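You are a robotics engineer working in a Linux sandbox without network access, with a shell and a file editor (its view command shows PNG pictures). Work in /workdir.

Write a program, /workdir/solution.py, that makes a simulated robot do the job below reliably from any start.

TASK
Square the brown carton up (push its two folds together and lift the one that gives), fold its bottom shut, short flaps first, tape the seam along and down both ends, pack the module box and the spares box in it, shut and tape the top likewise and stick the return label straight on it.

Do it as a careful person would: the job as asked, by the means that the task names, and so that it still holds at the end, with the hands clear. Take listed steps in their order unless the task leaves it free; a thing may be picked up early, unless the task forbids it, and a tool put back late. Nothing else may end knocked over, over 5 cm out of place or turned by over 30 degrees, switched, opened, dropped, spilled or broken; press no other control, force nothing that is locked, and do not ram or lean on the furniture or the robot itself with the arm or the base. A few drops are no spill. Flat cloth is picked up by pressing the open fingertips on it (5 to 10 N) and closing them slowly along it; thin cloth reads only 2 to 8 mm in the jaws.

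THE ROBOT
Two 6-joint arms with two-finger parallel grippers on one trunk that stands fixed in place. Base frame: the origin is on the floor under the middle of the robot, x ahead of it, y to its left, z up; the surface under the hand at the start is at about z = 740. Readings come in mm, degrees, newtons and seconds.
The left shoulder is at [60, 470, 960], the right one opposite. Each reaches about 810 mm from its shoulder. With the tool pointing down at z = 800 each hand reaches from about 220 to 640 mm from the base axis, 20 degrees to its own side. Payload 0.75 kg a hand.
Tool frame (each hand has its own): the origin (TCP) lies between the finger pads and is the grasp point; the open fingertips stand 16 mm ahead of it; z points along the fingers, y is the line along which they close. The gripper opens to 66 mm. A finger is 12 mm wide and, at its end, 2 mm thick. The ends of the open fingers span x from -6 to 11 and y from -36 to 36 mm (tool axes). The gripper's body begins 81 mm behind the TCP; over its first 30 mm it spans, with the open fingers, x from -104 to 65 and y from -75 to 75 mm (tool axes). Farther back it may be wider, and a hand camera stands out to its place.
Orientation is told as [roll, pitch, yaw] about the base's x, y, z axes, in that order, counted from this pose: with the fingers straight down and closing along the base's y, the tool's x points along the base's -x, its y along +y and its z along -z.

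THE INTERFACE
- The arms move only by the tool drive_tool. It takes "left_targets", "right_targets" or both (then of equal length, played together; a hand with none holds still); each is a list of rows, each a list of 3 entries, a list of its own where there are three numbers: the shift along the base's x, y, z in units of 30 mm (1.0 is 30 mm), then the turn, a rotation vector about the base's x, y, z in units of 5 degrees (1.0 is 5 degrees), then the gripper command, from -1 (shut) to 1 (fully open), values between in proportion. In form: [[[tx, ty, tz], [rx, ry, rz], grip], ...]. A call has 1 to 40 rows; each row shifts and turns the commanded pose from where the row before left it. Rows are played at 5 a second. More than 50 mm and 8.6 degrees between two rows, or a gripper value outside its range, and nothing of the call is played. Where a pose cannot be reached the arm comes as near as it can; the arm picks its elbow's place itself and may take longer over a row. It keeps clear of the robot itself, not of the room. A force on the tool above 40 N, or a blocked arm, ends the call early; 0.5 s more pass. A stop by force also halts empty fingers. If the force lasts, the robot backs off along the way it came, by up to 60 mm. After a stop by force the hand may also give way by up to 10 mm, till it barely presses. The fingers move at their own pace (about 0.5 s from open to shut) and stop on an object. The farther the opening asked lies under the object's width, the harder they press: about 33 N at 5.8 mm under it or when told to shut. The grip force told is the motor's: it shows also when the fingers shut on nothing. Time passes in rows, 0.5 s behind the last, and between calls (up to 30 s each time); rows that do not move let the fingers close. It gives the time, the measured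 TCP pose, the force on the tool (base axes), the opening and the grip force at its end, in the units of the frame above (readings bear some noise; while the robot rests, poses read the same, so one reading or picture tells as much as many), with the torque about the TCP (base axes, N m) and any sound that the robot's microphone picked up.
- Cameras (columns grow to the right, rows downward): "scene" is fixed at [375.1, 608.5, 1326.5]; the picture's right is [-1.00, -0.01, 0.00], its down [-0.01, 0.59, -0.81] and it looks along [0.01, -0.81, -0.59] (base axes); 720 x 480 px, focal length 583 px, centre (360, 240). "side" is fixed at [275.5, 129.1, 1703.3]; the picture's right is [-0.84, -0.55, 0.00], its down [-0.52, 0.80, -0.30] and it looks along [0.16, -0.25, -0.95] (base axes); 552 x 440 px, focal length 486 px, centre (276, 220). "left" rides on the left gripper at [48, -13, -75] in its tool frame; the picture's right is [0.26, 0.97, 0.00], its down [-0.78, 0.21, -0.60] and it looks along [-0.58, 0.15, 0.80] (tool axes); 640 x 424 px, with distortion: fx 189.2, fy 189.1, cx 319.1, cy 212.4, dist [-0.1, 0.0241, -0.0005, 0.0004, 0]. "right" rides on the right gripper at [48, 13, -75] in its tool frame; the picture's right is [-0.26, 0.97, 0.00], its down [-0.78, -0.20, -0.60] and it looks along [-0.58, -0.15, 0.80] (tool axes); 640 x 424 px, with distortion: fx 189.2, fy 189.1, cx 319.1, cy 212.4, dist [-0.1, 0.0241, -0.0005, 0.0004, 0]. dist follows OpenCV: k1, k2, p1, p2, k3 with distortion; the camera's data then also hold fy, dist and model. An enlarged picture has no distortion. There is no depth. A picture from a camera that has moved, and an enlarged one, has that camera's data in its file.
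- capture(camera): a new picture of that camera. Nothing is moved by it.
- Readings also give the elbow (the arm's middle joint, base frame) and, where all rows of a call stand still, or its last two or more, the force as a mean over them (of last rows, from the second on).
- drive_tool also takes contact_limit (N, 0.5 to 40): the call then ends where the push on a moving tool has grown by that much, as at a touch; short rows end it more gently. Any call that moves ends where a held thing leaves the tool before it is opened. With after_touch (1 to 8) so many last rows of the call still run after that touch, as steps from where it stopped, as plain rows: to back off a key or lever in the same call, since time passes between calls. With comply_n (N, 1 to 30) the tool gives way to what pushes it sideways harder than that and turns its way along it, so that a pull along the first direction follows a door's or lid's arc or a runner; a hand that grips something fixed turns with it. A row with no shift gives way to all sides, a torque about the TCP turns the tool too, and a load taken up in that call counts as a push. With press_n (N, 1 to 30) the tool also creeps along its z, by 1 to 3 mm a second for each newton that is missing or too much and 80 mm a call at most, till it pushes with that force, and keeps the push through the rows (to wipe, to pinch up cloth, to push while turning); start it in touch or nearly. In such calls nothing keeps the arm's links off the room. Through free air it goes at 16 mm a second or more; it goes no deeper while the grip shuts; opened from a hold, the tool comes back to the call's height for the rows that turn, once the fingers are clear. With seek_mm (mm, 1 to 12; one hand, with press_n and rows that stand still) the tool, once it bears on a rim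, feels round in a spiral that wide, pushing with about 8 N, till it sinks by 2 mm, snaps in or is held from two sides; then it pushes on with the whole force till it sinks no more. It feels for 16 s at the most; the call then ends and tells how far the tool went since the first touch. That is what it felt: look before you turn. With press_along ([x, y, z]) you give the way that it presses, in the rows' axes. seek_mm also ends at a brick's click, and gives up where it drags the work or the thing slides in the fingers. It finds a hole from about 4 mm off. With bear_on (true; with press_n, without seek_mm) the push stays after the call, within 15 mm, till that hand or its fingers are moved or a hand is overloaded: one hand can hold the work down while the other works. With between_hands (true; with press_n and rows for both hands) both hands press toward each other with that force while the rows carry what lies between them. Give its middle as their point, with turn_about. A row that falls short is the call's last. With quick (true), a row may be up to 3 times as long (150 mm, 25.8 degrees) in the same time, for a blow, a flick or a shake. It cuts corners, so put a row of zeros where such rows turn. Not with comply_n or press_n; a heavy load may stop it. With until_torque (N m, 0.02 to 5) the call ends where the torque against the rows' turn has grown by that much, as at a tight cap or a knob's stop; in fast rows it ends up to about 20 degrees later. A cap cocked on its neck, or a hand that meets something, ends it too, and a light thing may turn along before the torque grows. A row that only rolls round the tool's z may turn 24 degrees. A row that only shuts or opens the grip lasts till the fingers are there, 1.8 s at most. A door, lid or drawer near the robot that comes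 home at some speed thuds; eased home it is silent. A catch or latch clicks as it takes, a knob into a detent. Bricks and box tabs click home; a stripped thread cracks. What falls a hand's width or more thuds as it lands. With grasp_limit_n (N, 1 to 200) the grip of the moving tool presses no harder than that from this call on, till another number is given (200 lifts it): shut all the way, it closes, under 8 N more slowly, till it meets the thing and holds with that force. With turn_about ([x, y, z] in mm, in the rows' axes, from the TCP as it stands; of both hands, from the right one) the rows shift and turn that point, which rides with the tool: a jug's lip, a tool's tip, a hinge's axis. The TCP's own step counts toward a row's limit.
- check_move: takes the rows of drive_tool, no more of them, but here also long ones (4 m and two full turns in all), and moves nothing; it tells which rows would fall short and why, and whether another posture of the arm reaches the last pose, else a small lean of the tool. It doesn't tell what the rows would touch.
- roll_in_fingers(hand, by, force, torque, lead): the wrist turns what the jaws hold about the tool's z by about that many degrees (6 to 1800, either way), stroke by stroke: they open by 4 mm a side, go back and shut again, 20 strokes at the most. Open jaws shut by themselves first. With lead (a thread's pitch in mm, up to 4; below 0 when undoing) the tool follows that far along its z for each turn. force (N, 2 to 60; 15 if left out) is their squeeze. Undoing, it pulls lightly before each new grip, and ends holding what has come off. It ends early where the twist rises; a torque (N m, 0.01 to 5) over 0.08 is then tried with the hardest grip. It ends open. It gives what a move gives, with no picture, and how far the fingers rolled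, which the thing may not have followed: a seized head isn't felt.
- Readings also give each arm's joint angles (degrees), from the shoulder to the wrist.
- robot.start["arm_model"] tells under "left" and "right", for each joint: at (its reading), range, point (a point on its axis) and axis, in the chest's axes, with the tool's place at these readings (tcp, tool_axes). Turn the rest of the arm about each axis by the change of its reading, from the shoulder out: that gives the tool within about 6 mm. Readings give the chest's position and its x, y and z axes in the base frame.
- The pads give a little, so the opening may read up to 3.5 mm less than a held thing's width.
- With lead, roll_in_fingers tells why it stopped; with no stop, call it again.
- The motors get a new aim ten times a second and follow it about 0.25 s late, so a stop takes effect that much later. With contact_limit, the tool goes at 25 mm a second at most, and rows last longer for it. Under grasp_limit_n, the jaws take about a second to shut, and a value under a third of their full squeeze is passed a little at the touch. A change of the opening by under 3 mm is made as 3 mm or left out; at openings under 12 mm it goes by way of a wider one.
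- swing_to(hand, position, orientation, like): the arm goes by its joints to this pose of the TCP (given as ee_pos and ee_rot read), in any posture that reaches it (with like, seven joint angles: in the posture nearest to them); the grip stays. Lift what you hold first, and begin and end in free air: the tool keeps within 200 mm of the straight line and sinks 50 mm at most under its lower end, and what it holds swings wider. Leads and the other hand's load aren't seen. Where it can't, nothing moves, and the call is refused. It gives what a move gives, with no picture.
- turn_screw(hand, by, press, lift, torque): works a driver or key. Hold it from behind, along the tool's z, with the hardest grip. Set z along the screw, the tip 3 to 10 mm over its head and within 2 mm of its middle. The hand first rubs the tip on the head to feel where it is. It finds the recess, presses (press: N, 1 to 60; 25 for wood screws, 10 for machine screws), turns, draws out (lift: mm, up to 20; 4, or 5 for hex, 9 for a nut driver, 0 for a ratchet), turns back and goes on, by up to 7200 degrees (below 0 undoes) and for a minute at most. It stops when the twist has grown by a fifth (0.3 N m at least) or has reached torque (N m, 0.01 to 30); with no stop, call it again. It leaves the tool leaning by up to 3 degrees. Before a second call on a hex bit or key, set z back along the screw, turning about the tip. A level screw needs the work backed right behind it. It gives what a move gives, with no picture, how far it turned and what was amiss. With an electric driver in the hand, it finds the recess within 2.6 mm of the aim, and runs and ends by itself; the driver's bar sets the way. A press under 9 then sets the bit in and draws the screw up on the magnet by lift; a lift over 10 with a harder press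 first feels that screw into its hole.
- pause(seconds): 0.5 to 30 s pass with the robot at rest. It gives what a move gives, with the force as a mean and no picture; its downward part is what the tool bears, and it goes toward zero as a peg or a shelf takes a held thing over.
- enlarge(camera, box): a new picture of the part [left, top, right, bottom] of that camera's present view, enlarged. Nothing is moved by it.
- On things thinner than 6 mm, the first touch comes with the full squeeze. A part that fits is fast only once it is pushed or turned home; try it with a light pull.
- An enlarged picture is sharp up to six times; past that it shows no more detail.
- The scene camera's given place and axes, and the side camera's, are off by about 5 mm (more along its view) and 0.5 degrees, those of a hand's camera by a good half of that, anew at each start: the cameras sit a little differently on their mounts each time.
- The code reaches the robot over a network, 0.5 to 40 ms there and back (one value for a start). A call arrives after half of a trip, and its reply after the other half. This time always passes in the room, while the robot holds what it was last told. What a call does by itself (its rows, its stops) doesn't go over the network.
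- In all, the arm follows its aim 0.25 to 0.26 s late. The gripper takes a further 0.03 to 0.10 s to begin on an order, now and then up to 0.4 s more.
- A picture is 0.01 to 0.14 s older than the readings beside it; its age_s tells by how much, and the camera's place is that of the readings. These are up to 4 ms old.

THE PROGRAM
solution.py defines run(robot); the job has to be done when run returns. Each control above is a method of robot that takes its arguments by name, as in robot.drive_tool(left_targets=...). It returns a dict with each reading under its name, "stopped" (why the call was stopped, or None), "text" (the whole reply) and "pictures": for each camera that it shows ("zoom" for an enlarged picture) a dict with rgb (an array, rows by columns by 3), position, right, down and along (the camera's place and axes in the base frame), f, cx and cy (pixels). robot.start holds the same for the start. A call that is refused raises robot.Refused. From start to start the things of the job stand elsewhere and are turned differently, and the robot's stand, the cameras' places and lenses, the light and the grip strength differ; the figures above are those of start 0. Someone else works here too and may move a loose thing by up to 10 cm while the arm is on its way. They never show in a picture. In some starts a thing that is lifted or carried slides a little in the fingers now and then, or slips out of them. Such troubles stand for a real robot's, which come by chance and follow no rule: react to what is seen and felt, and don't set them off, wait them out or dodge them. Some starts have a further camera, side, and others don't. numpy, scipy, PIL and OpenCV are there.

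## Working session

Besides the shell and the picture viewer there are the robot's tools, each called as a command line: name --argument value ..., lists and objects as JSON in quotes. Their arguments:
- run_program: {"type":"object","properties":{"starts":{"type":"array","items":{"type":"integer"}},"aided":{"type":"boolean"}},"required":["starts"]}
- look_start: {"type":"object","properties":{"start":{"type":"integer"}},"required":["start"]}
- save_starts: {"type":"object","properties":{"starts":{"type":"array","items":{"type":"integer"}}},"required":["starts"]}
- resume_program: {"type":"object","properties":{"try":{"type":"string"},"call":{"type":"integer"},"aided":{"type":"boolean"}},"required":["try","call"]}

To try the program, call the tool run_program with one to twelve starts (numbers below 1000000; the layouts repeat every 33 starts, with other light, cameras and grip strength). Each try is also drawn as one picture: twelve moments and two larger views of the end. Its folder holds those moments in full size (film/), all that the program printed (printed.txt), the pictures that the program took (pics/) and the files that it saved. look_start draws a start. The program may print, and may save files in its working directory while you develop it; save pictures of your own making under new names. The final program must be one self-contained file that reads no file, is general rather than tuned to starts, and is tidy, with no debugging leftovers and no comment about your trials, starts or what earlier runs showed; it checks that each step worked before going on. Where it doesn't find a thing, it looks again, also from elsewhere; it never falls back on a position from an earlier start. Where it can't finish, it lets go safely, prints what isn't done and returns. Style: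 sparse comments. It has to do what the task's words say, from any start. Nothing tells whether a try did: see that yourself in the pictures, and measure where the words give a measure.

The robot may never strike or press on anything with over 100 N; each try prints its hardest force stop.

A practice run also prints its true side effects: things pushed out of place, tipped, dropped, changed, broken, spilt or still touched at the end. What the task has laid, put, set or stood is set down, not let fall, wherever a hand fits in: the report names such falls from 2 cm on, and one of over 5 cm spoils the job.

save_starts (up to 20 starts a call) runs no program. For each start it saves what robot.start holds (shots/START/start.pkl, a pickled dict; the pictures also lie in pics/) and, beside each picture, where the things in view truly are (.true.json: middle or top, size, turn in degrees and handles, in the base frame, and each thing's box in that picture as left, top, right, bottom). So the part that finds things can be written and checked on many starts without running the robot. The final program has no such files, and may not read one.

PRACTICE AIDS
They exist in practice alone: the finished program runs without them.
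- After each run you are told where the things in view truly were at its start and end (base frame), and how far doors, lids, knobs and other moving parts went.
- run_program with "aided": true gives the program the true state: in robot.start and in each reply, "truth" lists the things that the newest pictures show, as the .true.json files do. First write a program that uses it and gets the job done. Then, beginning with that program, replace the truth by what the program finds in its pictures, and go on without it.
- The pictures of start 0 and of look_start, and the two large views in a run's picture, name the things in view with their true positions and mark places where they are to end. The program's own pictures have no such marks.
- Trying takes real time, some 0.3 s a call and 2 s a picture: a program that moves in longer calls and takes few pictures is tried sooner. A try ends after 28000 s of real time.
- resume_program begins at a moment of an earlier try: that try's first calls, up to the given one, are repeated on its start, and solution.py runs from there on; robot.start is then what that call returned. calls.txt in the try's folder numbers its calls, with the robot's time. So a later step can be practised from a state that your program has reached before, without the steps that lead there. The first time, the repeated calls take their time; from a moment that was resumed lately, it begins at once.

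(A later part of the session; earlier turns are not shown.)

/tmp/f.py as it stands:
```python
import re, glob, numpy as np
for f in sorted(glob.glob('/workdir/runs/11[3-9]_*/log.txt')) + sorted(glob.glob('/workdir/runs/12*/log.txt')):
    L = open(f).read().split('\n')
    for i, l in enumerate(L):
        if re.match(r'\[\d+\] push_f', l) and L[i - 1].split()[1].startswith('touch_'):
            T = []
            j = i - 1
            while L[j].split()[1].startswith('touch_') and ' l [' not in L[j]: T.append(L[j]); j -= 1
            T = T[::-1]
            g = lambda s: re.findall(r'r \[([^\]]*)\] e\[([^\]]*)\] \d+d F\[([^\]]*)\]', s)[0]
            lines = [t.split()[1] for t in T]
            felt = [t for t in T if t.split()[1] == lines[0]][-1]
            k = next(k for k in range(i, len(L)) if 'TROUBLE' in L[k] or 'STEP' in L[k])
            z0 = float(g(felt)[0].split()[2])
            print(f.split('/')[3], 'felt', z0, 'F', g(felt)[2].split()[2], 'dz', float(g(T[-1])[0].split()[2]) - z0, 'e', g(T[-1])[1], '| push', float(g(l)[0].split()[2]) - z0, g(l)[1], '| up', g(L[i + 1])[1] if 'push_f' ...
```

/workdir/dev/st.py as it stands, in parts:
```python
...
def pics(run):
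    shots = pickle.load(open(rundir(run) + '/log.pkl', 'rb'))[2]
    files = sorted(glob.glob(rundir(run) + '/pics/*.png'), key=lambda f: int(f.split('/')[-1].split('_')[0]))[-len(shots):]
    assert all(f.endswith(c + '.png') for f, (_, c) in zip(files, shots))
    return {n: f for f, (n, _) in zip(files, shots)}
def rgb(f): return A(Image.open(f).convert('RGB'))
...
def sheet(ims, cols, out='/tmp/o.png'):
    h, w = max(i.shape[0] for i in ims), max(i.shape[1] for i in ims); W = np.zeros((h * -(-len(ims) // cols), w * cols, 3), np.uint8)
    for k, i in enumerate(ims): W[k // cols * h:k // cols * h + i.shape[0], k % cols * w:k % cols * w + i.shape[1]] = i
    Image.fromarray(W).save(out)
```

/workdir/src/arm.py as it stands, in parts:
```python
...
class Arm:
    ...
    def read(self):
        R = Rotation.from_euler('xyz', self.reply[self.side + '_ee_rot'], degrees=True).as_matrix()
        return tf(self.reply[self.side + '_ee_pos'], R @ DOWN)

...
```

run_program --starts '[58,83,81,84,33,34,35,36]' --aided true

```text
start 58: the program ran to its end; ended at 1149 s after 503 calls; force stops 0; side effects: none; picture: runs/127_start58/film.png
truly, at the start (base frame, mm): brown carton middle [320.0, 15.0, 742.0], turned -103.0 degrees; module box middle [320.0, 196.0, 755.0], turned -2.0 degrees; brown carton inside top [279.0, 25.0, 813.0], turned -103.0 degrees; spares box middle [300.0, 300.0, 756.0], turned -22.0 degrees; return label middle [462.0, 329.0, 815.0], turned -106.0 degrees; brown carton left wall middle [327.0, 45.0, 748.0], turned to 2.0 degrees (shut 90.0, open 0.0); brown carton left bottom flap middle [249.0, 62.0, 748.0], turned to 0.0 degrees (shut 90.0, open 0.0); brown carton front bottom flap middle [239.0, 34.0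, 742.0], turned to 0.0 degrees (shut 90.0, open 0.0); brown carton left top flap middle [405.0, 28.0, 748.0], turned to 0.0 degrees (shut 90.0, open 0.0); brown carton front top flap middle [402.0, -3.0, 742.0], turned to 0.0 degrees (shut 90.0, open 0.0); brown carton back wall middle [290.0, -121.0, 751.0], turned to 178.0 degrees (shut 90.0, open 0.0); guide pin middle [390.0, 510.0, 753.0], turned -87.0 degrees; brown carton back bottom flap middle [208.0, -103.0, 751.0], turned to 0.0 degrees (shut 90.0, open 0.0); power socket middle [325.0, 510.0, 749.0], turned 3.0 degrees; guide pin middle [450.0, 510.0, 753.0], turned -95.0 degrees; capacitor middle [320.0, 565.0, 753.0], turned -95.0 degrees
truly, at the end (base frame, mm): brown carton middle [427.0, -84.0, 790.0], turned -48.0 degrees; module box middle [331.0, 33.0, 755.0], turned 21.0 degrees; brown carton inside top [373.0, -131.0, 748.0], turned -48.0 degrees; spares box middle [296.0, 311.0, 756.0], turned 0.0 degrees; return label middle [462.0, 329.0, 815.0], turned -106.0 degrees; brown carton left top flap middle [304.0, -54.0, 870.0], turned to -0.0 degrees (shut 90.0, open 0.0); brown carton back top flap middle [304.0, -187.0, 870.0], turned to -27.4 degrees (shut 90.0, open 0.0); brown carton front top flap middle [438.0, -73.0, 870.0], turned to -26.5 degrees (shut 90.0, open 0.0); brown carton left wall middle [304.0, -54.0, 790.0], turned to 91.6 degrees (shut 90.0, open 0.0); brown carton back wall middle [316.0, -176.0, 790.0], turned to 88.4 degrees (shut 90.0, open 0.0); brown carton right top flap middle [439.0, -206.0, 870.0], turned to 0.0 degrees (shut 90.0, open 0.0); brown carton left bottom flap middle [327.0, -81.0, 746.0], turned to 89.9 degrees (shut 90.0, open 0.0); brown carton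 back bottom flap middle [343.0, -152.0, 742.0], turned to 90.2 degrees (shut 90.0, open 0.0); brown carton front bottom flap middle [400.0, -107.0, 742.0], turned to 90.2 degrees (shut 90.0, open 0.0); brown carton right wall middle [439.0, -206.0, 790.0], turned to 91.6 degrees (shut 90.0, open 0.0); brown carton right bottom flap middle [416.0, -179.0, 746.0], turned to 89.9 degrees (shut 90.0, open 0.0)
truly, parts that move: brown carton left wall turns from 90 (shut) to 0 (open) degrees: 2 at the start, 2 to 135 on the way, 91.6 at the end; brown carton left bottom flap turns from 90 (shut) to 0 (open) degrees: 0 at the start, 0 to 104.7 on the way, 89.9 at the end; brown carton front bottom flap turns from 90 (shut) to 0 (open) degrees: 0 at the start, 0 to 90.4 on the way, 90.2 at the end; brown carton left top flap turns from 90 (shut) to 0 (open) degrees: 0 at the start, 0 to 0 on the way, -0 at the end; brown carton front top flap turns from 90 (shut) to 0 (open) degrees: 0 at the start, -56.9 to 7.5 on the way, -26.5 at the end; brown carton back wall turns from 90 (shut) to 0 (open) degrees: 178 at the start, 45 to 178 on the way, 88.4 at the end; brown carton back bottom flap turns from 90 (shut) to 0 (open) degrees: 0 at the start, 0 to 90.4 on the way, 90.2 at the end; brown carton back top flap turns from 90 (shut) to 0 (open) degrees: 0 at the start, -58.4 to 2.9 on the way, -27.4 at the end
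[393] 6 the module box has moved
[408] 6 there is no place for the module box
[423] 6 there is no place for the module box
[438] 6 there is no place for the module box
[453] 6 there is no place for the module box
[468] 6 there is no place for the module box
[483] 6 there is no place for the module box
[498] 6 there is no place for the module box
Not done 6

start 83: the program ran to its end; ended at 1268 s after 681 calls; force stops 0; side effects: none; picture: runs/127_start83/film.png
truly, at the start (base frame, mm): brown carton middle [433.0, 13.0, 742.0], turned -86.0 degrees; module box middle [448.0, 164.0, 755.0], turned -178.0 degrees; brown carton inside top [391.0, 11.0, 813.0], turned -86.0 degrees; spares box middle [479.0, 275.0, 756.0], turned -153.0 degrees; return label middle [582.0, 251.0, 815.0], turned -87.0 degrees; brown carton front bottom flap middle [350.0, 8.0, 742.0], turned to 0.0 degrees (shut 90.0, open 0.0); brown carton back bottom flap middle [359.0, -132.0, 751.0], turned to 0.0 degrees (shut 90.0, open 0.0); brown carton left bottom flap middle [352.0, 38.0, 748.0], turned to 0.0 degrees (shut 90.0, open 0.0); brown carton left wall middle [431.0, 44.0, 748.0], turned to 2.0 degrees (shut 90.0, open 0.0); label feeder middle [615.0, 252.0, 777.0], turned -87.0 degrees; brown carton back wall middle [443.0, -126.0, 751.0], turned to 178.0 degrees (shut 90.0, open 0.0); guide pin middle [500.0, 510.0, 753.0], turned -95.0 degrees; guide pin middle [440.0, 510.0, 753.0], turned -87.0 degrees; power socket middle [375.0, 510.0, 749.0], turned 3.0 degrees; brown carton left top flap middle [511.0, 49.0, 748.0], turned to 0.0 degrees (shut 90.0, open 0.0); brown carton front top flap middle [517.0, 19.0, 742.0], turned to 0.0 degrees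 (shut 90.0, open 0.0)
truly, at the end (base frame, mm): brown carton middle [359.0, -138.0, 790.0], turned 134.0 degrees; module box middle [410.0, -90.0, 762.0], turned -48.0 degrees; brown carton inside top [411.0, -89.0, 748.0], turned 134.0 degrees; spares box middle [411.0, -88.0, 793.0], turned 133.0 degrees; return label middle [387.0, -109.0, 840.0], turned -140.0 degrees; brown carton right top flap middle [366.0, -41.0, 834.0], turned to 89.9 degrees (shut 90.0, open 0.0); brown carton front top flap middle [385.0, -114.0, 838.0], turned to 90.3 degrees (shut 90.0, open 0.0); brown carton back top flap middle [438.0, -65.0, 838.0], turned to 90.3 degrees (shut 90.0, open 0.0); brown carton right wall middle [341.0, -15.0, 790.0], turned to 90.5 degrees (shut 90.0, open 0.0); brown carton left top flap middle [457.0, -137.0, 834.0], turned to 89.9 degrees (shut 90.0, open 0.0); brown carton back wall middle [464.0, -40.0, 790.0], turned to 89.5 degrees (shut 90.0, open 0.0); brown carton left wall middle [482.0, -163.0, 790.0], turned to 90.5 degrees (shut 90.0, open 0.0); brown carton front bottom flap middle [385.0, -114.0, 742.0], turned to 90.0 degrees (shut 90.0, open 0.0); blue tape gun middle [423.0, -303.0, 769.0], turned 9.0 degrees; brown carton back bottom flap middle [438.0, -65.0, 742.0], turned to 90.0 degrees (shut 90.0, open 0.0); brown carton left bottom flap middle [457.0, -137.0, 745.0], turned to 89.7 degrees (shut 90.0, open 0.0)
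truly, parts that move: brown carton front bottom flap turns from 90 (shut) to 0 (open) degrees: 0 at the start, -0.8 to 90.4 on the way, 90 at the end; brown carton back bottom flap turns from 90 (shut) to 0 (open) degrees: 0 at the start, 0 to 90.4 on the way, 90 at the end; brown carton left bottom flap turns from 90 (shut) to 0 (open) degrees: 0 at the start, 0 to 100.7 on the way, 89.7 at the end; brown carton left wall turns from 90 (shut) to 0 (open) degrees: 2 at the start, 2 to 135 on the way, 90.5 at the end; brown carton back wall turns from 90 (shut) to 0 (open) degrees: 178 at the start, 45 to 178 on the way, 89.5 at the end; brown carton left top flap turns from 90 (shut) to 0 (open) degrees: 0 at the start, 0 to 106.3 on the way, 89.9 at the end; brown carton front top flap turns from 90 (shut) to 0 (open) degrees: 0 at the start, -59.8 to 90.4 on the way, 90.3 at the end; brown carton back top flap turns from 90 (shut) to 0 (open) degrees: 0 at the start, -57 to 90.4 on the way, 90.3 at the end

start 81: the program ran to its end; ended at 1313 s after 704 calls; force stops 0; side effects: none; picture: runs/127_start81/film.png
truly, at the start (base frame, mm): brown carton middle [319.0, -3.0, 742.0], turned -101.0 degrees; module box middle [344.0, 173.0, 755.0], turned 1.0 degrees; brown carton inside top [278.0, 5.0, 813.0], turned -101.0 degrees; spares box middle [273.0, 297.0, 756.0], turned 134.0 degrees; return label middle [503.0, 219.0, 815.0], turned -114.0 degrees; guide pin middle [390.0, 460.0, 753.0], turned -87.0 degrees; power socket middle [325.0, 460.0, 749.0], turned 3.0 degrees; brown carton left wall middle [325.0, 26.0, 748.0], turned to 2.0 degrees (shut 90.0, open 0.0); brown carton left top flap middle [404.0, 11.0, 748.0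], turned to 0.0 degrees (shut 90.0, open 0.0); brown carton front top flap middle [402.0, -20.0, 742.0], turned to 0.0 degrees (shut 90.0, open 0.0); guide pin middle [450.0, 460.0, 753.0], turned -95.0 degrees; brown carton back wall middle [292.0, -141.0, 751.0], turned to 178.0 degrees (shut 90.0, open 0.0); brown carton back top flap middle [374.0, -157.0, 751.0], turned to 0.0 degrees (shut 90.0, open 0.0); capacitor middle [320.0, 515.0, 753.0], turned -95.0 degrees; magnet foot middle [385.0, 515.0, 750.0], turned -88.0 degrees; brown carton left bottom flap middle [247.0, 42.0, 748.0], turned to 0.0 degrees (shut 90.0, open 0.0)
truly, at the end (base frame, mm): brown carton middle [428.0, -92.0, 790.0], turned -47.0 degrees; module box middle [374.0, -140.0, 762.0], turned 132.0 degrees; brown carton inside top [376.0, -141.0, 748.0], turned -47.0 degrees; spares box middle [371.0, -136.0, 793.0], turned 133.0 degrees; return label middle [347.0, -159.0, 840.0], turned -134.0 degrees; brown carton left top flap middle [329.0, -92.0, 834.0], turned to 89.9 degrees (shut 90.0, open 0.0); brown carton back top flap middle [347.0, -163.0, 838.0], turned to 90.3 degrees (shut 90.0, open 0.0); brown carton front top flap middle [402.0, -116.0, 838.0], turned to 90.2 degrees (shut 90.0, open 0.0); brown carton left wall middle [305.0, -66.0, 790.0], turned to 91.5 degrees (shut 90.0, open 0.0); brown carton back wall middle [321.0, -188.0, 790.0], turned to 88.5 degrees (shut 90.0, open 0.0); brown carton right top flap middle [421.0, -187.0, 834.0], turned to 89.9 degrees (shut 90.0, open 0.0); brown carton left bottom flap middle [329.0, -92.0, 745.0], turned to 89.7 degrees (shut 90.0, open 0.0); brown carton right wall middle [444.0, -214.0, 790.0], turned to 91.5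 degrees (shut 90.0, open 0.0); brown carton back bottom flap middle [347.0, -163.0, 742.0], turned to 90.0 degrees (shut 90.0, open 0.0); brown carton front bottom flap middle [402.0, -116.0, 742.0], turned to 90.0 degrees (shut 90.0, open 0.0); brown carton right bottom flap middle [421.0, -187.0, 745.0], turned to 89.7 degrees (shut 90.0, open 0.0)
truly, parts that move: brown carton left wall turns from 90 (shut) to 0 (open) degrees: 2 at the start, 2 to 135 on the way, 91.5 at the end; brown carton left top flap turns from 90 (shut) to 0 (open) degrees: 0 at the start, -1.5 to 109.2 on the way, 89.9 at the end; brown carton front top flap turns from 90 (shut) to 0 (open) degrees: 0 at the start, -56.9 to 90.4 on the way, 90.2 at the end; brown carton back wall turns from 90 (shut) to 0 (open) degrees: 178 at the start, 45 to 178 on the way, 88.5 at the end; brown carton back top flap turns from 90 (shut) to 0 (open) degrees: 0 at the start, -59.6 to 90.4 on the way, 90.3 at the end; brown carton left bottom flap turns from 90 (shut) to 0 (open) degrees: 0 at the start, 0 to 108.7 on the way, 89.7 at the end; brown carton right top flap turns from 90 (shut) to 0 (open) degrees: -0 at the start, -0 to 106.5 on the way, 89.9 at the end; brown carton right wall turns from 90 (shut) to 0 (open) degrees: 2 at the start, 2 to 135 on the way, 91.5 at the end

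start 84: the program ran to its end; ended at 1380 s after 769 calls; force stops 0; side effects: none; picture: runs/127_start84/film.png
truly, at the start (base frame, mm): brown carton middle [281.0, -21.0, 742.0], turned -75.0 degrees; module box middle [514.0, 71.0, 755.0], turned -102.0 degrees; brown carton inside top [240.0, -32.0, 813.0], turned -75.0 degrees; spares box middle [283.0, 253.0, 756.0], turned 134.0 degrees; return label middle [413.0, 285.0, 815.0], turned -74.0 degrees; label feeder middle [445.0, 294.0, 777.0], turned -74.0 degrees; brown carton back wall middle [316.0, -156.0, 751.0], turned to 178.0 degrees (shut 90.0, open 0.0); brown carton back top flap middle [397.0, -135.0, 751.0], turned to 0.0 degrees (shut 90.0, open 0.0); brown carton right top flap middle [401.0, -166.0, 744.0], turned to -0.0 degrees (shut 90.0, open 0.0); brown carton right wall middle [324.0, -186.0, 744.0], turned to 2.0 degrees (shut 90.0, open 0.0); brown carton front top flap middle [362.0, 0.0, 742.0], turned to 0.0 degrees (shut 90.0, open 0.0); brown carton left wall middle [274.0, 8.0, 748.0], turned to 2.0 degrees (shut 90.0, open 0.0); brown carton left top flap middle [351.0, 28.0, 748.0], turned to 0.0 degrees (shut 90.0, open 0.0); brown carton back bottom flap middle [235.0, -178.0, 751.0], turned to 0.0 degrees (shut 90.0, open 0.0); guide pin middle [390.0, 510.0, 753.0], turned -87.0 degrees; power socket middle [325.0, 510.0, 749.0], turned 3.0 degrees
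truly, at the end (base frame, mm): brown carton middle [428.0, -124.0, 790.0], turned -46.0 degrees; module box middle [376.0, -173.0, 762.0], turned -47.0 degrees; brown carton inside top [376.0, -173.0, 748.0], turned -46.0 degrees; spares box middle [373.0, -173.0, 793.0], turned 134.0 degrees; return label middle [350.0, -193.0, 840.0], turned -134.0 degrees; brown carton left top flap middle [328.0, -125.0, 834.0], turned to 89.9 degrees (shut 90.0, open 0.0); brown carton back top flap middle [347.0, -195.0, 838.0], turned to 90.3 degrees (shut 90.0, open 0.0); brown carton front top flap middle [402.0, -148.0, 838.0], turned to 90.2 degrees (shut 90.0, open 0.0); brown carton left wall middle [304.0, -98.0, 790.0], turned to 91.5 degrees (shut 90.0, open 0.0); brown carton back wall middle [321.0, -220.0, 790.0], turned to 88.5 degrees (shut 90.0, open 0.0); brown carton right top flap middle [421.0, -219.0, 834.0], turned to 89.9 degrees (shut 90.0, open 0.0); brown carton left bottom flap middle [328.0, -125.0, 745.0], turned to 89.7 degrees (shut 90.0, open 0.0); brown carton right wall middle [445.0, -246.0, 790.0], turned to 91.5 degrees (shut 90.0, open 0.0); brown carton back bottom flap middle [347.0, -195.0, 742.0], turned to 90.0 degrees (shut 90.0, open 0.0); brown carton right bottom flap middle [421.0, -219.0, 745.0], turned to 89.7 degrees (shut 90.0, open 0.0); blue tape gun middle [462.0, -350.0, 769.0], turned 3.0 degrees
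truly, parts that move: brown carton back wall turns from 90 (shut) to 0 (open) degrees: 178 at the start, 45 to 178 on the way, 88.5 at the end; brown carton back top flap turns from 90 (shut) to 0 (open) degrees: 0 at the start, -58.7 to 90.4 on the way, 90.3 at the end; brown carton right top flap turns from 90 (shut) to 0 (open) degrees: -0 at the start, -0.1 to 105.7 on the way, 89.9 at the end; brown carton right wall turns from 90 (shut) to 0 (open) degrees: 2 at the start, 2 to 135 on the way, 91.5 at the end; brown carton front top flap turns from 90 (shut) to 0 (open) degrees: 0 at the start, -57 to 90.4 on the way, 90.2 at the end; brown carton left wall turns from 90 (shut) to 0 (open) degrees: 2 at the start, 2 to 135 on the way, 91.5 at the end; brown carton left top flap turns from 90 (shut) to 0 (open) degrees: 0 at the start, 0 to 109.1 on the way, 89.9 at the end; brown carton back bottom flap turns from 90 (shut) to 0 (open) degrees: 0 at the start, 0 to 90.4 on the way, 90 at the end
[75] 1 the folds do not give
[137] 1 the folds do not give

start 33: the program ran to its end; ended at 1196 s after 641 calls; force stops 0; side effects: none; picture: runs/127_start33/film.png
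truly, at the start (base frame, mm): brown carton middle [447.0, -181.0, 742.0], turned -125.0 degrees; module box middle [360.0, -5.0, 755.0], turned -3.0 degrees; brown carton inside top [413.0, -157.0, 813.0], turned -125.0 degrees; spares box middle [361.0, 160.0, 756.0], turned 100.0 degrees; return label middle [484.0, 142.0, 815.0], turned -106.0 degrees; label feeder middle [516.0, 133.0, 777.0], turned -106.0 degrees; brown carton back wall middle [366.0, -295.0, 751.0], turned to 178.0 degrees (shut 90.0, open 0.0); brown carton back bottom flap middle [298.0, -247.0, 751.0], turned to 0.0 degrees (shut 90.0, open 0.0); brown carton back top flap middle [435.0, -344.0, 751.0], turned to 0.0 degrees (shut 90.0, open 0.0); brown carton right top flap middle [414.0, -366.0, 744.0], turned to -0.0 degrees (shut 90.0, open 0.0); brown carton left wall middle [464.0, -156.0, 748.0], turned to 2.0 degrees (shut 90.0, open 0.0); brown carton front bottom flap middle [379.0, -133.0, 742.0], turned to 0.0 degrees (shut 90.0, open 0.0); brown carton front top flap middle [515.0, -229.0, 742.0], turned to 0.0 degrees (shut 90.0, open 0.0); power socket middle [375.0, 310.0, 749.0], turned 3.0 degrees; guide pin middle [440.0, 310.0, 753.0], turned -87.0 degrees; brown carton left bottom flap middle [399.0, -110.0, 748.0], turned to 0.0 degrees (shut 90.0, open 0.0)
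truly, at the end (base frame, mm): brown carton middle [467.0, -117.0, 790.0], turned -46.0 degrees; module box middle [414.0, -167.0, 762.0], turned -46.0 degrees; spares box middle [413.0, -167.0, 793.0], turned 134.0 degrees; return label middle [389.0, -190.0, 840.0], turned -136.0 degrees; brown carton left top flap middle [368.0, -120.0, 834.0], turned to 89.9 degrees (shut 90.0, open 0.0); brown carton back top flap middle [389.0, -192.0, 838.0], turned to 90.2 degrees (shut 90.0, open 0.0); brown carton front top flap middle [441.0, -142.0, 838.0], turned to 90.2 degrees (shut 90.0, open 0.0); brown carton left wall middle [344.0, -95.0, 790.0], turned to 90.4 degrees (shut 90.0, open 0.0); brown carton back wall middle [363.0, -217.0, 790.0], turned to 89.6 degrees (shut 90.0, open 0.0); brown carton right top flap middle [461.0, -214.0, 834.0], turned to 89.9 degrees (shut 90.0, open 0.0); brown carton left bottom flap middle [368.0, -120.0, 745.0], turned to 89.7 degrees (shut 90.0, open 0.0); brown carton right wall middle [486.0, -240.0, 790.0], turned to 90.4 degrees (shut 90.0, open 0.0); brown carton back bottom flap middle [389.0, -192.0, 742.0], turned to 90.0 degrees (shut 90.0, open 0.0); brown carton front bottom flap middle [441.0, -142.0, 742.0], turned to 90.0 degrees (shut 90.0, open 0.0); label feeder middle [516.0, 133.0, 777.0], turned -106.0 degrees; blue tape gun middle [438.0, -527.0, 769.0], turned 12.0 degrees
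truly, parts that move: brown carton back wall turns from 90 (shut) to 0 (open) degrees: 178 at the start, 45 to 178 on the way, 89.6 at the end; brown carton back bottom flap turns from 90 (shut) to 0 (open) degrees: 0 at the start, 0 to 90.4 on the way, 90 at the end; brown carton back top flap turns from 90 (shut) to 0 (open) degrees: 0 at the start, -58.9 to 90.4 on the way, 90.2 at the end; brown carton right top flap turns from 90 (shut) to 0 (open) degrees: -0 at the start, -0.1 to 107.8 on the way, 89.9 at the end; brown carton left wall turns from 90 (shut) to 0 (open) degrees: 2 at the start, 2 to 135 on the way, 90.4 at the end; brown carton front bottom flap turns from 90 (shut) to 0 (open) degrees: 0 at the start, -0.1 to 90.4 on the way, 90 at the end; brown carton front top flap turns from 90 (shut) to 0 (open) degrees: 0 at the start, -56.9 to 90.4 on the way, 90.2 at the end; brown carton left bottom flap turns from 90 (shut) to 0 (open) degrees: 0 at the start, 0 to 109.6 on the way, 89.7 at the end

start 34: the program ran to its end; ended at 1333 s after 732 calls; force stops 0; side effects: none; picture: runs/127_start34/film.png
truly, at the start (base frame, mm): brown carton middle [426.0, -99.0, 742.0], turned -57.0 degrees; module box middle [409.0, 139.0, 755.0], turned -25.0 degrees; brown carton inside top [391.0, -122.0, 813.0], turned -57.0 degrees; spares box middle [367.0, 277.0, 756.0], turned 149.0 degrees; return label middle [566.0, 150.0, 815.0], turned -96.0 degrees; brown carton left bottom flap middle [342.0, -117.0, 748.0], turned to 0.0 degrees (shut 90.0, open 0.0); label feeder middle [598.0, 147.0, 777.0], turned -96.0 degrees; brown carton front bottom flap middle [356.0, -145.0, 742.0], turned to 0.0 degrees (shut 90.0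, open 0.0); brown carton left wall middle [409.0, -74.0, 748.0], turned to 2.0 degrees (shut 90.0, open 0.0); brown carton left top flap middle [476.0, -30.0, 748.0], turned to 0.0 degrees (shut 90.0, open 0.0); power socket middle [425.0, 410.0, 749.0], turned 3.0 degrees; brown carton back bottom flap middle [433.0, -262.0, 751.0], turned to 0.0 degrees (shut 90.0, open 0.0); guide pin middle [490.0, 410.0, 753.0], turned -87.0 degrees; brown carton front top flap middle [496.0, -53.0, 742.0], turned to 0.0 degrees (shut 90.0, open 0.0); brown carton back wall middle [503.0, -216.0, 751.0], turned to 178.0 degrees (shut 90.0, open 0.0); brown carton right bottom flap middle [452.0, -285.0, 744.0], turned to -0.0 degrees (shut 90.0, open 0.0)
truly, at the end (base frame, mm): brown carton middle [484.0, -126.0, 790.0], turned -48.0 degrees; module box middle [429.0, -174.0, 762.0], turned 132.0 degrees; brown carton inside top [431.0, -174.0, 748.0], turned -48.0 degrees; spares box middle [429.0, -171.0, 793.0], turned 131.0 degrees; return label middle [403.0, -192.0, 840.0], turned -138.0 degrees; brown carton left top flap middle [384.0, -125.0, 834.0], turned to 89.9 degrees (shut 90.0, open 0.0); brown carton back top flap middle [402.0, -196.0, 838.0], turned to 90.3 degrees (shut 90.0, open 0.0); brown carton front top flap middle [458.0, -150.0, 838.0], turned to 90.3 degrees (shut 90.0, open 0.0); brown carton left wall middle [361.0, -98.0, 790.0], turned to 91.7 degrees (shut 90.0, open 0.0); brown carton back wall middle [375.0, -220.0, 790.0], turned to 88.3 degrees (shut 90.0, open 0.0); brown carton right top flap middle [475.0, -221.0, 834.0], turned to 89.9 degrees (shut 90.0, open 0.0); brown carton left bottom flap middle [384.0, -125.0, 745.0], turned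 to 89.7 degrees (shut 90.0, open 0.0); brown carton right wall middle [498.0, -248.0, 790.0], turned to 91.7 degrees (shut 90.0, open 0.0); brown carton back bottom flap middle [402.0, -196.0, 742.0], turned to 90.0 degrees (shut 90.0, open 0.0); brown carton front bottom flap middle [458.0, -150.0, 742.0], turned to 90.0 degrees (shut 90.0, open 0.0); blue tape gun middle [497.0, -457.0, 769.0], turned 5.0 degrees
truly, parts that move: brown carton left bottom flap turns from 90 (shut) to 0 (open) degrees: 0 at the start, 0 to 103.8 on the way, 89.7 at the end; brown carton front bottom flap turns from 90 (shut) to 0 (open) degrees: 0 at the start, -0.1 to 90.4 on the way, 90 at the end; brown carton left wall turns from 90 (shut) to 0 (open) degrees: 2 at the start, 2 to 135 on the way, 91.7 at the end; brown carton left top flap turns from 90 (shut) to 0 (open) degrees: 0 at the start, -0.3 to 109.1 on the way, 89.9 at the end; brown carton back bottom flap turns from 90 (shut) to 0 (open) degrees: 0 at the start, 0 to 90.4 on the way, 90 at the end; brown carton front top flap turns from 90 (shut) to 0 (open) degrees: 0 at the start, -56.8 to 90.4 on the way, 90.3 at the end; brown carton back wall turns from 90 (shut) to 0 (open) degrees: 178 at the start, 45 to 178 on the way, 88.3 at the end; brown carton right bottom flap turns from 90 (shut) to 0 (open) degrees: -0 at the start, -0 to 107.3 on the way, 89.7 at the end
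[118] 1 the walls do not stand square

start 35: the program ran to its end; ended at 1146 s after 632 calls; force stops 0; side effects: none; picture: runs/127_start35/film.png
truly, at the start (base frame, mm): brown carton middle [378.0, -168.0, 742.0], turned -40.0 degrees; module box middle [423.0, 44.0, 755.0], turned 16.0 degrees; brown carton inside top [351.0, -201.0, 813.0], turned -40.0 degrees; spares box middle [375.0, 216.0, 756.0], turned -129.0 degrees; return label middle [575.0, 125.0, 815.0], turned -97.0 degrees; brown carton left wall middle [355.0, -149.0, 748.0], turned to 2.0 degrees (shut 90.0, open 0.0); brown carton left bottom flap middle [303.0, -211.0, 748.0], turned to 0.0 degrees (shut 90.0, open 0.0); brown carton front bottom flap middle [324.0, -233.0, 742.0], turned to 0.0 degrees (shut 90.0, open 0.0); brown carton left top flap middle [406.0, -88.0, 748.0], turned to 0.0 degrees (shut 90.0, open 0.0); brown carton back wall middle [485.0, -258.0, 751.0], turned to 178.0 degrees (shut 90.0, open 0.0); brown carton back bottom flap middle [432.0, -322.0, 751.0], turned to 0.0 degrees (shut 90.0, open 0.0); brown carton front top flap middle [431.0, -104.0, 742.0], turned to 0.0 degrees (shut 90.0, open 0.0); brown carton back top flap middle [539.0, -193.0, 751.0], turned to 0.0 degrees (shut 90.0, open 0.0); label feeder middle [608.0, 121.0, 777.0], turned -97.0 degrees; power socket middle [375.0, 360.0, 749.0], turned 3.0 degrees; guide pin middle [440.0, 360.0, 753.0], turned -87.0 degrees
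truly, at the end (base frame, mm): brown carton middle [465.0, -120.0, 790.0], turned -49.0 degrees; module box middle [407.0, -166.0, 762.0], turned -50.0 degrees; spares box middle [410.0, -165.0, 793.0], turned -50.0 degrees; return label middle [383.0, -189.0, 840.0], turned -139.0 degrees; brown carton left top flap middle [367.0, -116.0, 834.0], turned to 89.9 degrees (shut 90.0, open 0.0); brown carton back top flap middle [383.0, -189.0, 838.0], turned to 90.2 degrees (shut 90.0, open 0.0); brown carton front top flap middle [438.0, -143.0, 838.0], turned to 90.2 degrees (shut 90.0, open 0.0); brown carton left wall middle [344.0, -89.0, 790.0], turned to 90.4 degrees (shut 90.0, open 0.0); brown carton back wall middle [356.0, -213.0, 790.0], turned to 89.6 degrees (shut 90.0, open 0.0); brown carton right top flap middle [454.0, -216.0, 834.0], turned to 89.9 degrees (shut 90.0, open 0.0); brown carton left bottom flap middle [367.0, -116.0, 745.0], turned to 89.7 degrees (shut 90.0, open 0.0); brown carton right wall middle [477.0, -243.0, 790.0], turned to 90.4 degrees (shut 90.0, open 0.0); brown carton back bottom flap middle [383.0, -189.0, 742.0], turned to 90.0 degrees (shut 90.0, open 0.0); brown carton front bottom flap middle [438.0, -143.0, 742.0], turned to 90.0 degrees (shut 90.0, open 0.0); label feeder middle [608.0, 121.0, 777.0], turned -97.0 degrees; blue tape gun middle [511.0, -479.0, 769.0], turned 22.0 degrees
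truly, parts that move: brown carton left wall turns from 90 (shut) to 0 (open) degrees: 2 at the start, 2 to 135 on the way, 90.4 at the end; brown carton left bottom flap turns from 90 (shut) to 0 (open) degrees: 0 at the start, 0 to 108 on the way, 89.7 at the end; brown carton front bottom flap turns from 90 (shut) to 0 (open) degrees: 0 at the start, 0 to 90.4 on the way, 90 at the end; brown carton left top flap turns from 90 (shut) to 0 (open) degrees: 0 at the start, 0 to 104.6 on the way, 89.9 at the end; brown carton back wall turns from 90 (shut) to 0 (open) degrees: 178 at the start, 45 to 178 on the way, 89.6 at the end; brown carton back bottom flap turns from 90 (shut) to 0 (open) degrees: 0 at the start, -0.2 to 90.4 on the way, 90 at the end; brown carton front top flap turns from 90 (shut) to 0 (open) degrees: 0 at the start, -57.2 to 90.4 on the way, 90.2 at the end; brown carton back top flap turns from 90 (shut) to 0 (open) degrees: 0 at the start, -58.8 to 90.4 on the way, 90.2 at the end

start 36: the program ran to its end; ended at 1648 s after 905 calls; force stops 1, the hardest at 41 N; side effects: none; picture: runs/127_start36/film.png
truly, at the start (base frame, mm): brown carton middle [384.0, -143.0, 742.0], turned -80.0 degrees; module box middle [240.0, 130.0, 755.0], turned -74.0 degrees; brown carton inside top [342.0, -151.0, 813.0], turned -80.0 degrees; spares box middle [359.0, 167.0, 756.0], turned -24.0 degrees; return label middle [470.0, 93.0, 815.0], turned -104.0 degrees; brown carton left wall middle [378.0, -114.0, 748.0], turned to 2.0 degrees (shut 90.0, open 0.0); brown carton left bottom flap middle [300.0, -128.0, 748.0], turned to 0.0 degrees (shut 90.0, open 0.0); brown carton front bottom flap middle [301.0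, -158.0, 742.0], turned to 0.0 degrees (shut 90.0, open 0.0); brown carton left top flap middle [457.0, -100.0, 748.0], turned to 0.0 degrees (shut 90.0, open 0.0); brown carton back wall middle [409.0, -281.0, 751.0], turned to 178.0 degrees (shut 90.0, open 0.0); brown carton front top flap middle [466.0, -128.0, 742.0], turned to 0.0 degrees (shut 90.0, open 0.0); label feeder middle [502.0, 85.0, 777.0], turned -104.0 degrees; brown carton back bottom flap middle [326.0, -296.0, 751.0], turned to 0.0 degrees (shut 90.0, open 0.0); brown carton back top flap middle [491.0, -266.0, 751.0], turned to 0.0 degrees (shut 90.0, open 0.0); brown carton right wall middle [414.0, -311.0, 744.0], turned to 2.0 degrees (shut 90.0, open 0.0); brown carton right bottom flap middle [335.0, -325.0, 744.0], turned to -0.0 degrees (shut 90.0, open 0.0)
truly, at the end (base frame, mm): brown carton middle [427.0, -124.0, 790.0], turned -46.0 degrees; module box middle [370.0, -175.0, 762.0], turned 133.0 degrees; brown carton inside top [375.0, -174.0, 748.0], turned -46.0 degrees; spares box middle [371.0, -174.0, 793.0], turned -46.0 degrees; return label middle [347.0, -196.0, 840.0], turned -136.0 degrees; brown carton left top flap middle [327.0, -125.0, 834.0], turned to 89.8 degrees (shut 90.0, open 0.0); brown carton back top flap middle [346.0, -196.0, 838.0], turned to 90.2 degrees (shut 90.0, open 0.0); brown carton front top flap middle [401.0, -149.0, 838.0], turned to 90.1 degrees (shut 90.0, open 0.0); brown carton left wall middle [303.0, -99.0, 790.0], turned to 91.3 degrees (shut 90.0, open 0.0); brown carton back wall middle [321.0, -221.0, 790.0], turned to 88.7 degrees (shut 90.0, open 0.0); brown carton right top flap middle [420.0, -220.0, 834.0], turned to 89.8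 degrees (shut 90.0, open 0.0); brown carton left bottom flap middle [327.0, -125.0, 745.0], turned to 89.7 degrees (shut 90.0, open 0.0); brown carton right wall middle [444.0, -246.0, 790.0], turned to 91.3 degrees (shut 90.0, open 0.0); brown carton back bottom flap middle [346.0, -196.0, 742.0], turned to 90.0 degrees (shut 90.0, open 0.0); brown carton front bottom flap middle [401.0, -149.0, 742.0], turned to 90.0 degrees (shut 90.0, open 0.0); label feeder middle [502.0, 85.0, 777.0], turned -104.0 degrees
truly, parts that move: brown carton left wall turns from 90 (shut) to 0 (open) degrees: 2 at the start, 2 to 135 on the way, 91.3 at the end; brown carton left bottom flap turns from 90 (shut) to 0 (open) degrees: 0 at the start, 0 to 107.7 on the way, 89.7 at the end; brown carton front bottom flap turns from 90 (shut) to 0 (open) degrees: 0 at the start, -0.1 to 90.4 on the way, 90 at the end; brown carton left top flap turns from 90 (shut) to 0 (open) degrees: 0 at the start, 0 to 96.6 on the way, 89.8 at the end; brown carton back wall turns from 90 (shut) to 0 (open) degrees: 178 at the start, 45 to 178 on the way, 88.7 at the end; brown carton front top flap turns from 90 (shut) to 0 (open) degrees: 0 at the start, -57.1 to 90.4 on the way, 90.1 at the end; brown carton back bottom flap turns from 90 (shut) to 0 (open) degrees: 0 at the start, 0 to 90.4 on the way, 90 at the end; brown carton back top flap turns from 90 (shut) to 0 (open) degrees: 0 at the start, -58.9 to 90.4 on the way, 90.2 at the end
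[37] 1 an arm fell short of its goal
[57] 1 an arm fell short of its goal
[79] 1 an arm fell short of its goal
[103] 1 an arm fell short of its goal
[167] 1 stopped in row 3 (right hand): the force on the tool passed its limit at 41 N (the readings are from after the
[188] 1 an arm fell short of its goal
[212] 1 an arm fell short of its goal
[664] 7 the spares box has moved
```

```bash
cd /workdir; ./S 8
```

```text
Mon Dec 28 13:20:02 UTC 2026
== 127_start36 0@0 1@26 2@365 3@386 4@499 5@525 6@557 7@618 8@706 9@829 10@855 11@905 
[37] TROUBLE an arm fell short of its goal square_up:1539 make_room:1530 drag:1515 go:801 check:824
[57] TROUBLE an arm fell short of its goal square_up:1539 make_room:1530 drag:1515 go:801 check:824
[79] TROUBLE an arm fell short of its goal square_up:1539 make_room:1530 drag:1515 go:801 check:824
[103] TROUBLE an arm fell short of its goal square_up:1539 make_room:1530 drag:1515 go:801 check:824
[167] TROUBLE stopped in row 3 (right hand): the force on the tool passed its limit at 41 N  square_up:1539 make_room:1530 drag:1515 go:801 check:818
[188] TROUBLE an arm fell short of its goal square_up:1539 make_room:1530 drag:1511 go:801 check:824
[212] TROUBLE an arm fell short of its goal square_up:1539 make_room:1530 drag:1515 go:801 check:824
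[664] TROUBLE the spares box has moved <lambda>:1971 pack:1884 carry:1478 grasp:1436 confirm:1383
[865] HELD label m0.55 [0.3 -0.1 -1.2] [0.6 -0.4 0 ] err [1 2 1] yaw -0 tilt 32 vs 30
[905] SEE label [346 -197 -136] m0.96 s106 err [-1 -1 -0] z840 t0
== 127_start84 0@0 1@26 2@238 3@259 4@375 5@402 6@434 7@501 8@560 9@697 10@721 11@769 
[75] TROUBLE the folds do not give square_up:1546 push_folds:1586
[137] TROUBLE the folds do not give square_up:1546 push_folds:1586
[731] HELD label m0.46 [-0 0 0] [0 0 0] err [2 -0 2] yaw -0 tilt 32 vs 32
[769] SEE label [351 -194 -134] m0.96 s111 err [1 -1 -0] z840 t0
== 127_start81 0@0 1@26 2@148 3@171 4@322 5@356 6@389 7@450 8@508 9@633 10@656 11@704 
[666] HELD label m0.48 [-0 0 0] [0 0 0] err [6 -5 4] yaw -2 tilt 32 vs 33
[704] SEE label [351 -162 -135] m0.72 s59 err [4 -3 -1] z840 t0
== 127_start34 0@0 1@26 2@204 3@227 4@343 5@369 6@401 7@465 8@535 9@658 10@684 11@732 
[118] TROUBLE the walls do not stand square square_up:1550
[694] HELD label m0.45 [0 0 0] [0 0 0] err [2 -2 -1] yaw 0 tilt 32 vs 34
[732] SEE label [403 -193 -138] m0.96 s103 err [-0 -1 0] z840 t0
== 127_start58 0@0 1@26 2@146 3@172 4@289 5@316 6@348 
[393] TROUBLE the module box has moved <lambda>:1971 pack:1884 carry:1478 grasp:1436 confirm:1383
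[408] TROUBLE there is no place for the module box <lambda>:1971 pack:1883 park:1495 plan_parking:1278
[423] TROUBLE there is no place for the module box <lambda>:1971 pack:1883 park:1495 plan_parking:1278
[438] TROUBLE there is no place for the module box <lambda>:1971 pack:1883 park:1495 plan_parking:1278
[453] TROUBLE there is no place for the module box <lambda>:1971 pack:1883 park:1495 plan_parking:1278
[468] TROUBLE there is no place for the module box <lambda>:1971 pack:1883 park:1495 plan_parking:1278
[483] TROUBLE there is no place for the module box <lambda>:1971 pack:1883 park:1495 plan_parking:1278
[498] TROUBLE there is no place for the module box <lambda>:1971 pack:1883 park:1495 plan_parking:1278
== 127_start83 0@0 1@26 2@120 3@160 4@293 5@320 6@351 7@418 8@481 9@603 10@630 11@681 
[640] HELD label m0.70 [3.3 0.8 -2.1] [0.7 -3.3 -1.2] err [-1 2 -1] yaw 4 tilt 32 vs 32
[681] SEE label [385 -107 -140] m0.72 s56 err [-2 2 0] z840 t0
== 127_start33 0@0 1@26 2@122 3@144 4@259 5@286 6@318 7@380 8@441 9@564 10@590 11@641 
[600] HELD label m0.56 [-0.2 0.7 0.4] [-0.7 0.6 0.2] err [4 -4 2] yaw 0 tilt 31 vs 31
[641] SEE label [391 -193 -136] m0.96 s103 err [2 -3 -0] z840 t0
== 127_start35 0@0 1@26 2@112 3@137 4@252 5@279 6@311 7@376 8@438 9@557 10@583 11@632 
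[593] HELD label m0.52 [3.8 0.1 -1.6] [-0.1 -0.5 0.1] err [-2 1 -0] yaw 0 tilt 32 vs 33
[632] SEE label [379 -189 -139] m0.89 s91 err [-4 0 -0] z840 t0
```

```bash
cd /workdir; W=260 ./L 127_start36 20 215 | grep "drag:151[015]\|SEE carton\|TROUB" | cut -c1-250 | head -50; python3 /tmp/f.py | grep 127_
```

```text
[31] SEE carton flat [385 -144 -79] m0.86 s143 err [1 -1 1] z740 a2 up1.00
[33] drag:1510 l [275 -81 765] e[-1 0 0] F[1 -2 4] | r [416 -315 766] e[-2 1 -1] 1d F[2 0 4]
[34] drag:1511 l [275 -79 752] e[-2 2 1] F[-4 12 8] | r [417 -315 753] e[-1 1 0] F[0 0 8]
[37] drag:1515 l [275 -82 753] e[7 34 0] 6d F[-4 12 8] | r [410 -322 753] e[25 43 0] 5d F[8 4 3] left hand out of reach, approached as far as the arm can: row 1 (row 1: the arm would meet the robot's body; short by 5.0 mm and 1.0 degrees) out of reac
[37] TROUBLE an arm fell short of its goal square_up:1539 make_room:1530 drag:1515 go:801 check:824
[46] SEE carton lying [384 -150 -82 2 0 0 0 0] m0.98 s266 err [0 1 0 0 0 0 0 0] z740 a2 up1.00 of [229, 229, 266, 45, 18, 3]
[51] SEE carton flat [385 -151 -82] m0.86 s146 err [1 0 1] z740 a2 up1.00
[53] drag:1510 l [280 -84 766] e[0 0 1] 1d F[2 -2 4] | r [407 -327 766] e[-2 -2 -1] 1d F[1 0 4]
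[54] drag:1511 l [279 -82 752] e[-1 1 1] F[-4 9 8] | r [408 -326 753] e[-1 -1 0] F[0 0 12]
[57] drag:1515 l [276 -92 752] e[8 25 0] 2d F[-3 12 10] | r [399 -339 754] e[13 26 0] 2d F[8 5 1] left hand out of reach, approached as far as the arm can: row 2 (row 2: the arm would meet the robot's body; short by 3.0 mm and 0.0 degrees) out of rea
[57] TROUBLE an arm fell short of its goal square_up:1539 make_room:1530 drag:1515 go:801 check:824
[66] SEE carton lying [381 -163 -85 2 0 0 0 0] m0.98 s271 err [0 0 0 0 0 0 0 0] z740 a2 up1.00 of [226, 226, 271, 54, 27, 5]
[73] SEE carton flat [381 -164 -84] m0.90 s152 err [0 -1 1] z740 a2 up1.00
[75] drag:1510 l [277 -92 764] e[0 0 -1] F[-1 0 3] | r [396 -339 764] e[-3 -1 -3] 1d F[-3 -3 6]
[76] drag:1511 l [274 -94 754] e[-3 -2 3] F[-5 9 9] | r [401 -338 757] e[2 0 4] 1d F[-7 -3 16]
[79] drag:1515 l [273 -97 752] e[5 19 -1] F[-3 11 7] | r [394 -344 757] e[8 20 1] 1d F[7 7 3] left hand out of reach, approached as far as the arm can: row 2 (row 2: the arm would meet the robot's body; short by 4.0 mm and 0.0 degrees) out of reach, 
[79] TROUBLE an arm fell short of its goal square_up:1539 make_room:1530 drag:1515 go:801 check:824
[90] SEE carton lying [379 -171 -86 2 0 0 0 0] m0.97 s266 err [0 1 0 0 0 0 0 0] z740 a2 up1.00 of [229, 229, 266, 48, 16, 9]
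[97] SEE carton flat [379 -175 -86] m0.86 s146 err [0 -3 1] z740 a2 up1.00
[99] drag:1510 l [277 -101 766] e[-2 -1 1] F[0 -2 4] | r [390 -350 765] e[-2 0 -2] 1d F[-4 0 6]
[100] drag:1511 l [275 -102 755] e[-4 -3 4] 1d F[-5 11 9] | r [394 -349 756] e[2 0 3] 1d F[-8 -3 18]
[103] drag:1515 l [272 -103 753] e[4 13 -1] 1d F[-3 11 6] | r [389 -352 757] e[4 12 1] 1d F[6 4 3] left hand out of reach, approached as far as the arm can: row 2 (row 2: the arm would meet the robot's body; short by 4.0 mm and 0.0 degrees) out of re
[103] TROUBLE an arm fell short of its goal square_up:1539 make_room:1530 drag:1515 go:801 check:824
[114] SEE carton lying [379 -177 -88 2 0 0 0 0] m0.98 s267 err [0 1 0 0 0 0 0 0] z740 a2 up1.00 of [229, 229, 267, 45, 29, 8]
[121] SEE carton flat [380 -180 -88] m0.84 s136 err [0 -3 1] z740 a2 up1.00
[123] drag:1510 l [280 -102 764] e[-1 1 -1] 1d F[-1 3 4] | r [385 -356 765] e[-2 -1 -2] 1d F[-3 0 7]
[124] drag:1511 l [278 -103 755] e[-3 -1 4] 1d F[-6 13 10] | r [389 -355 756] e[2 0 3] 1d F[-7 -2 17]
[127] drag:1515 l [274 -107 753] e[5 10 -1] 2d F[-1 9 6] | r [384 -358 757] e[-1 6 1] 1d F[6 7 2] left hand out of reach, approached as far as the arm can: row 4 (row 4: the arm would meet the robot's body; short by 3.0 mm and 0.0 degrees) out of rea
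[134] SEE carton lying [371 -177 -87 2 0 0 0 0] m0.98 s263 err [0 1 0 0 0 0 0 0] z740 a2 up1.00 of [229, 229, 263, 35, 16, 9]
[141] SEE carton flat [371 -181 -86] m0.85 s138 err [0 -3 1] z740 a2 up1.00
[143] drag:1510 l [271 -105 765] e[0 0 0] F[-1 -1 3] | r [380 -357 765] e[-2 -1 -2] 1d F[-3 -2 7]
[144] drag:1511 l [268 -107 754] e[-3 -1 3] F[-5 13 11] | r [384 -356 756] e[2 0 3] 1d F[-7 -2 18]
[147] drag:1515 l [269 -110 752] e[1 7 -1] 1d F[-4 13 16] | r [384 -359 757] e[-1 6 1] 1d F[2 7 7]
[154] SEE carton lying [368 -174 -87 2 0 0 0 0] m0.98 s258 err [0 1 0 0 0 0 0 0] z740 a2 up1.00 of [228, 228, 258, 38, 21, 3]
[161] SEE carton flat [368 -179 -86] m0.84 s143 err [1 -4 1] z740 a2 up1.00
[163] drag:1510 l [268 -104 765] e[0 -1 0] F[0 0 3] | r [378 -353 765] e[-2 0 -2] 1d F[-3 -2 6]
[164] drag:1511 l [265 -106 755] e[-3 -3 4] 1d F[-3 8 9] | r [382 -353 756] e[2 0 3] 1d F[-6 -3 16]
[167] drag:1515 l [265 -110 753] e[-3 7 2] 1d F[3 -9 -1] | r [385 -353 757] e[-1 11 4] 2d F[0 -1 3] stopped: stopped in row 3 (right hand): the force on the tool passed its limit at 41 N 
[167] TROUBLE stopped in row 3 (right hand): the force on the tool passed its limit at 41 N 
[178] SEE carton flat [368 -176 -84] m0.96 s230 err [0 -1 1] z740 a2 up1.00 of [230, 230, 249, 39, 16, 8]
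[185] SEE carton flat [368 -179 -84] m0.85 s146 err [0 -3 1] z740 a2 up1.00
[187] drag:1510 l [264 -108 766] e[-2 -2 1] 1d F[2 -2 2] | r [382 -353 765] e[-3 0 -2] 1d F[-4 -2 6]
[188] drag:1511 l [264 -107 764] e[-2 -1 13] 1d F[2 -2 5] | r [383 -353 760] e[-2 0 7] 1d F[-3 0 6] left hand out of reach, approached as far as the arm can: row 1 (row 1: the arm would meet the robot's body; short by 3.0 mm and 0.0 degrees) out of r
[188] TROUBLE an arm fell short of its goal square_up:1539 make_room:1530 drag:1511 go:801 check:824
[199] SEE carton lying [368 -174 -85 2 0 0 0 0] m0.97 s257 err [0 1 0 0 0 0 0 0] z740 a2 up1.00 of [228, 228, 257, 40, 16, 9]
[206] SEE carton flat [368 -179 -84] m0.85 s142 err [0 -3 1] z740 a2 up1.00
[208] drag:1510 l [265 -108 766] e[-1 -2 1] 1d F[1 -2 4] | r [383 -353 765] e[-2 0 -2] 1d F[-3 0 6]
[209] drag:1511 l [264 -107 761] e[-2 -1 10] 1d F[-1 2 5] | r [383 -353 756] e[-2 0 3] 1d F[-3 0 7] left hand out of reach, approached as far as the arm can: row 2 (row 2: the arm would meet the robot's body; short by 4.0 mm and 0.0 degrees) out of r
[212] drag:1515 l [264 -107 760] e[-4 10 9] F[0 1 3] | r [385 -353 754] e[0 11 1] 1d F[-12 -3 30] left hand out of reach, approached as far as the arm can: row 1 (row 1: the arm would meet the robot's body; short by 15.0 mm and 1.0 degrees) out of re
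[212] TROUBLE an arm fell short of its goal square_up:1539 make_room:1530 drag:1515 go:801 check:824
127_start33 felt 741.0 F 20 dz 8.0 e 1 -1 -0 | push 9.0 2 1 1 | up 1 -0 3 | ok
127_start34 felt 743.0 F 4 dz 5.0 e -4 -2 -3 | push 7.0 -6 3 -1 | up -14 19 -0 | [118] TROUBLE the walls do not stand square square
127_start34 felt 741.0 F 5 dz 5.0 e 1 -1 1 | push 6.0 -2 3 1 | up -1 2 2 | ok
127_start35 felt 740.0 F 14 dz 8.0 e -0 -1 -0 | push 9.0 -3 3 1 | up -2 4 2 | ok
127_start36 felt 740.0 F 14 dz 6.0 e -1 -0 -0 | push 7.0 -2 2 1 | up -0 4 1 | ok
127_start58 felt 741.0 F 24 dz 6.0 e 0 -1 0 | push 7.0 1 3 1 | up -0 6 5 | ok
127_start81 felt 740.0 F 17 dz 6.0 e -1 -1 -2 | push 7.0 -2 3 -1 | up -1 1 1 | ok
127_start83 felt 740.0 F 10 dz 6.0 e -1 -1 -0 | push 7.0 2 4 1 | up 1 1 -1 | ok
127_start84 felt 740.0 F 24 dz 4.0 e 0 -2 -1 | push 5.0 0 0 -0 | up 5 -5 1 | [75] TROUBLE the folds do not give square_up:1546 
127_start84 felt 740.0 F 18 dz 4.0 e -3 -2 -3 | push 7.0 -2 2 -0 | up 1 -3 1 | [137] TROUBLE the folds do not give square_up:1546
127_start84 felt 740.0 F 24 dz 5.0 e -1 -2 -1 | push 6.0 -2 1 0 | up -1 2 2 | ok
```

```bash
cd /workdir; W=150 ./L 127_start58 380 412; cat > /tmp/a.py <<'E'
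exec(open('/workdir/dev/st.py').read())
P = pics('127_start58'); Q = pics('127_start36')
sheet([rgb(P[n]) for n in (409, 410, 411)] + [rgb(Q[n]) for n in (38, 39, 40)], 3)
E
python3 /tmp/a.py
```

```text
[382] SEE module box [282 45 -157] m0.95 s90 err [3 4 1] z755 t0
[383] carry:1477 r [236 -71 952] e[1 -1 -1] F[3 10 0] w66.1
[384] grasp:1433 l [208 185 929] e[-1 0 0] F[3 -7 -1] o | r [270 39 832] e[2 0 3] F[1 2 4] w66.1
[387] SEE module box [281 45 -158] m0.96 s114 err [2 4 0] z755 t0
[388] grasp:1433 r [270 39 831] e[2 0 2] F[-2 -5 3] w66.1
[389] grasp:1434 r [270 39 784] e[2 0 2] F[1 1 4] w66.1
[390] grasp:1435 r [266 39 781] e[-1 0 -1] F[-1 -4 2] w66.1
[393] SEE module box [335 37 -158] m0.96 s112 err [4 4 1] z755 t0
[393] TROUBLE the module box has moved <lambda>:1971 pack:1884 carry:1478 grasp:1436 confirm:1383
[396] MARK let_go
[397] let_go:1960 l [207 186 979] e[0 1 1] F[1 -1 -7] o
[398] let_go:1960 r [266 39 828] e[0 0 -3] F[1 3 -6] w66.1
[399] review:1376 r [289 -218 1000] e[-2 1 -1] F[5 7 2] w66.1
[400] review:1376 l [317 -14 1001] e[0 1 0] F[-6 11 -4] o
[403] SEE carton upright [376 -126 -48 90 -27 3 -24 3] m0.86 s212 err [4 4 0 2 0 3 3 3] z790 up1.000 of [211, 215, 144, 49, 54, 55, 53]
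[404] pack:1880 l [268 143 953] e[0 1 0] F[6 -9 1] o
[405] pack:1880 r [274 -74 950] e[-1 -1 -3] 1d F[-4 -7 0] w66.1
[408] SEE module box [335 37 -158] m0.95 s102 err [4 4 1] z755 t0
[408] TROUBLE there is no place for the module box <lambda>:1971 pack:1883 park:1495 plan_parking:1278
[411] MARK let_go
[412] let_go:1960 l [268 145 1004] e[0 1 1] F[2 -3 -4] o
```

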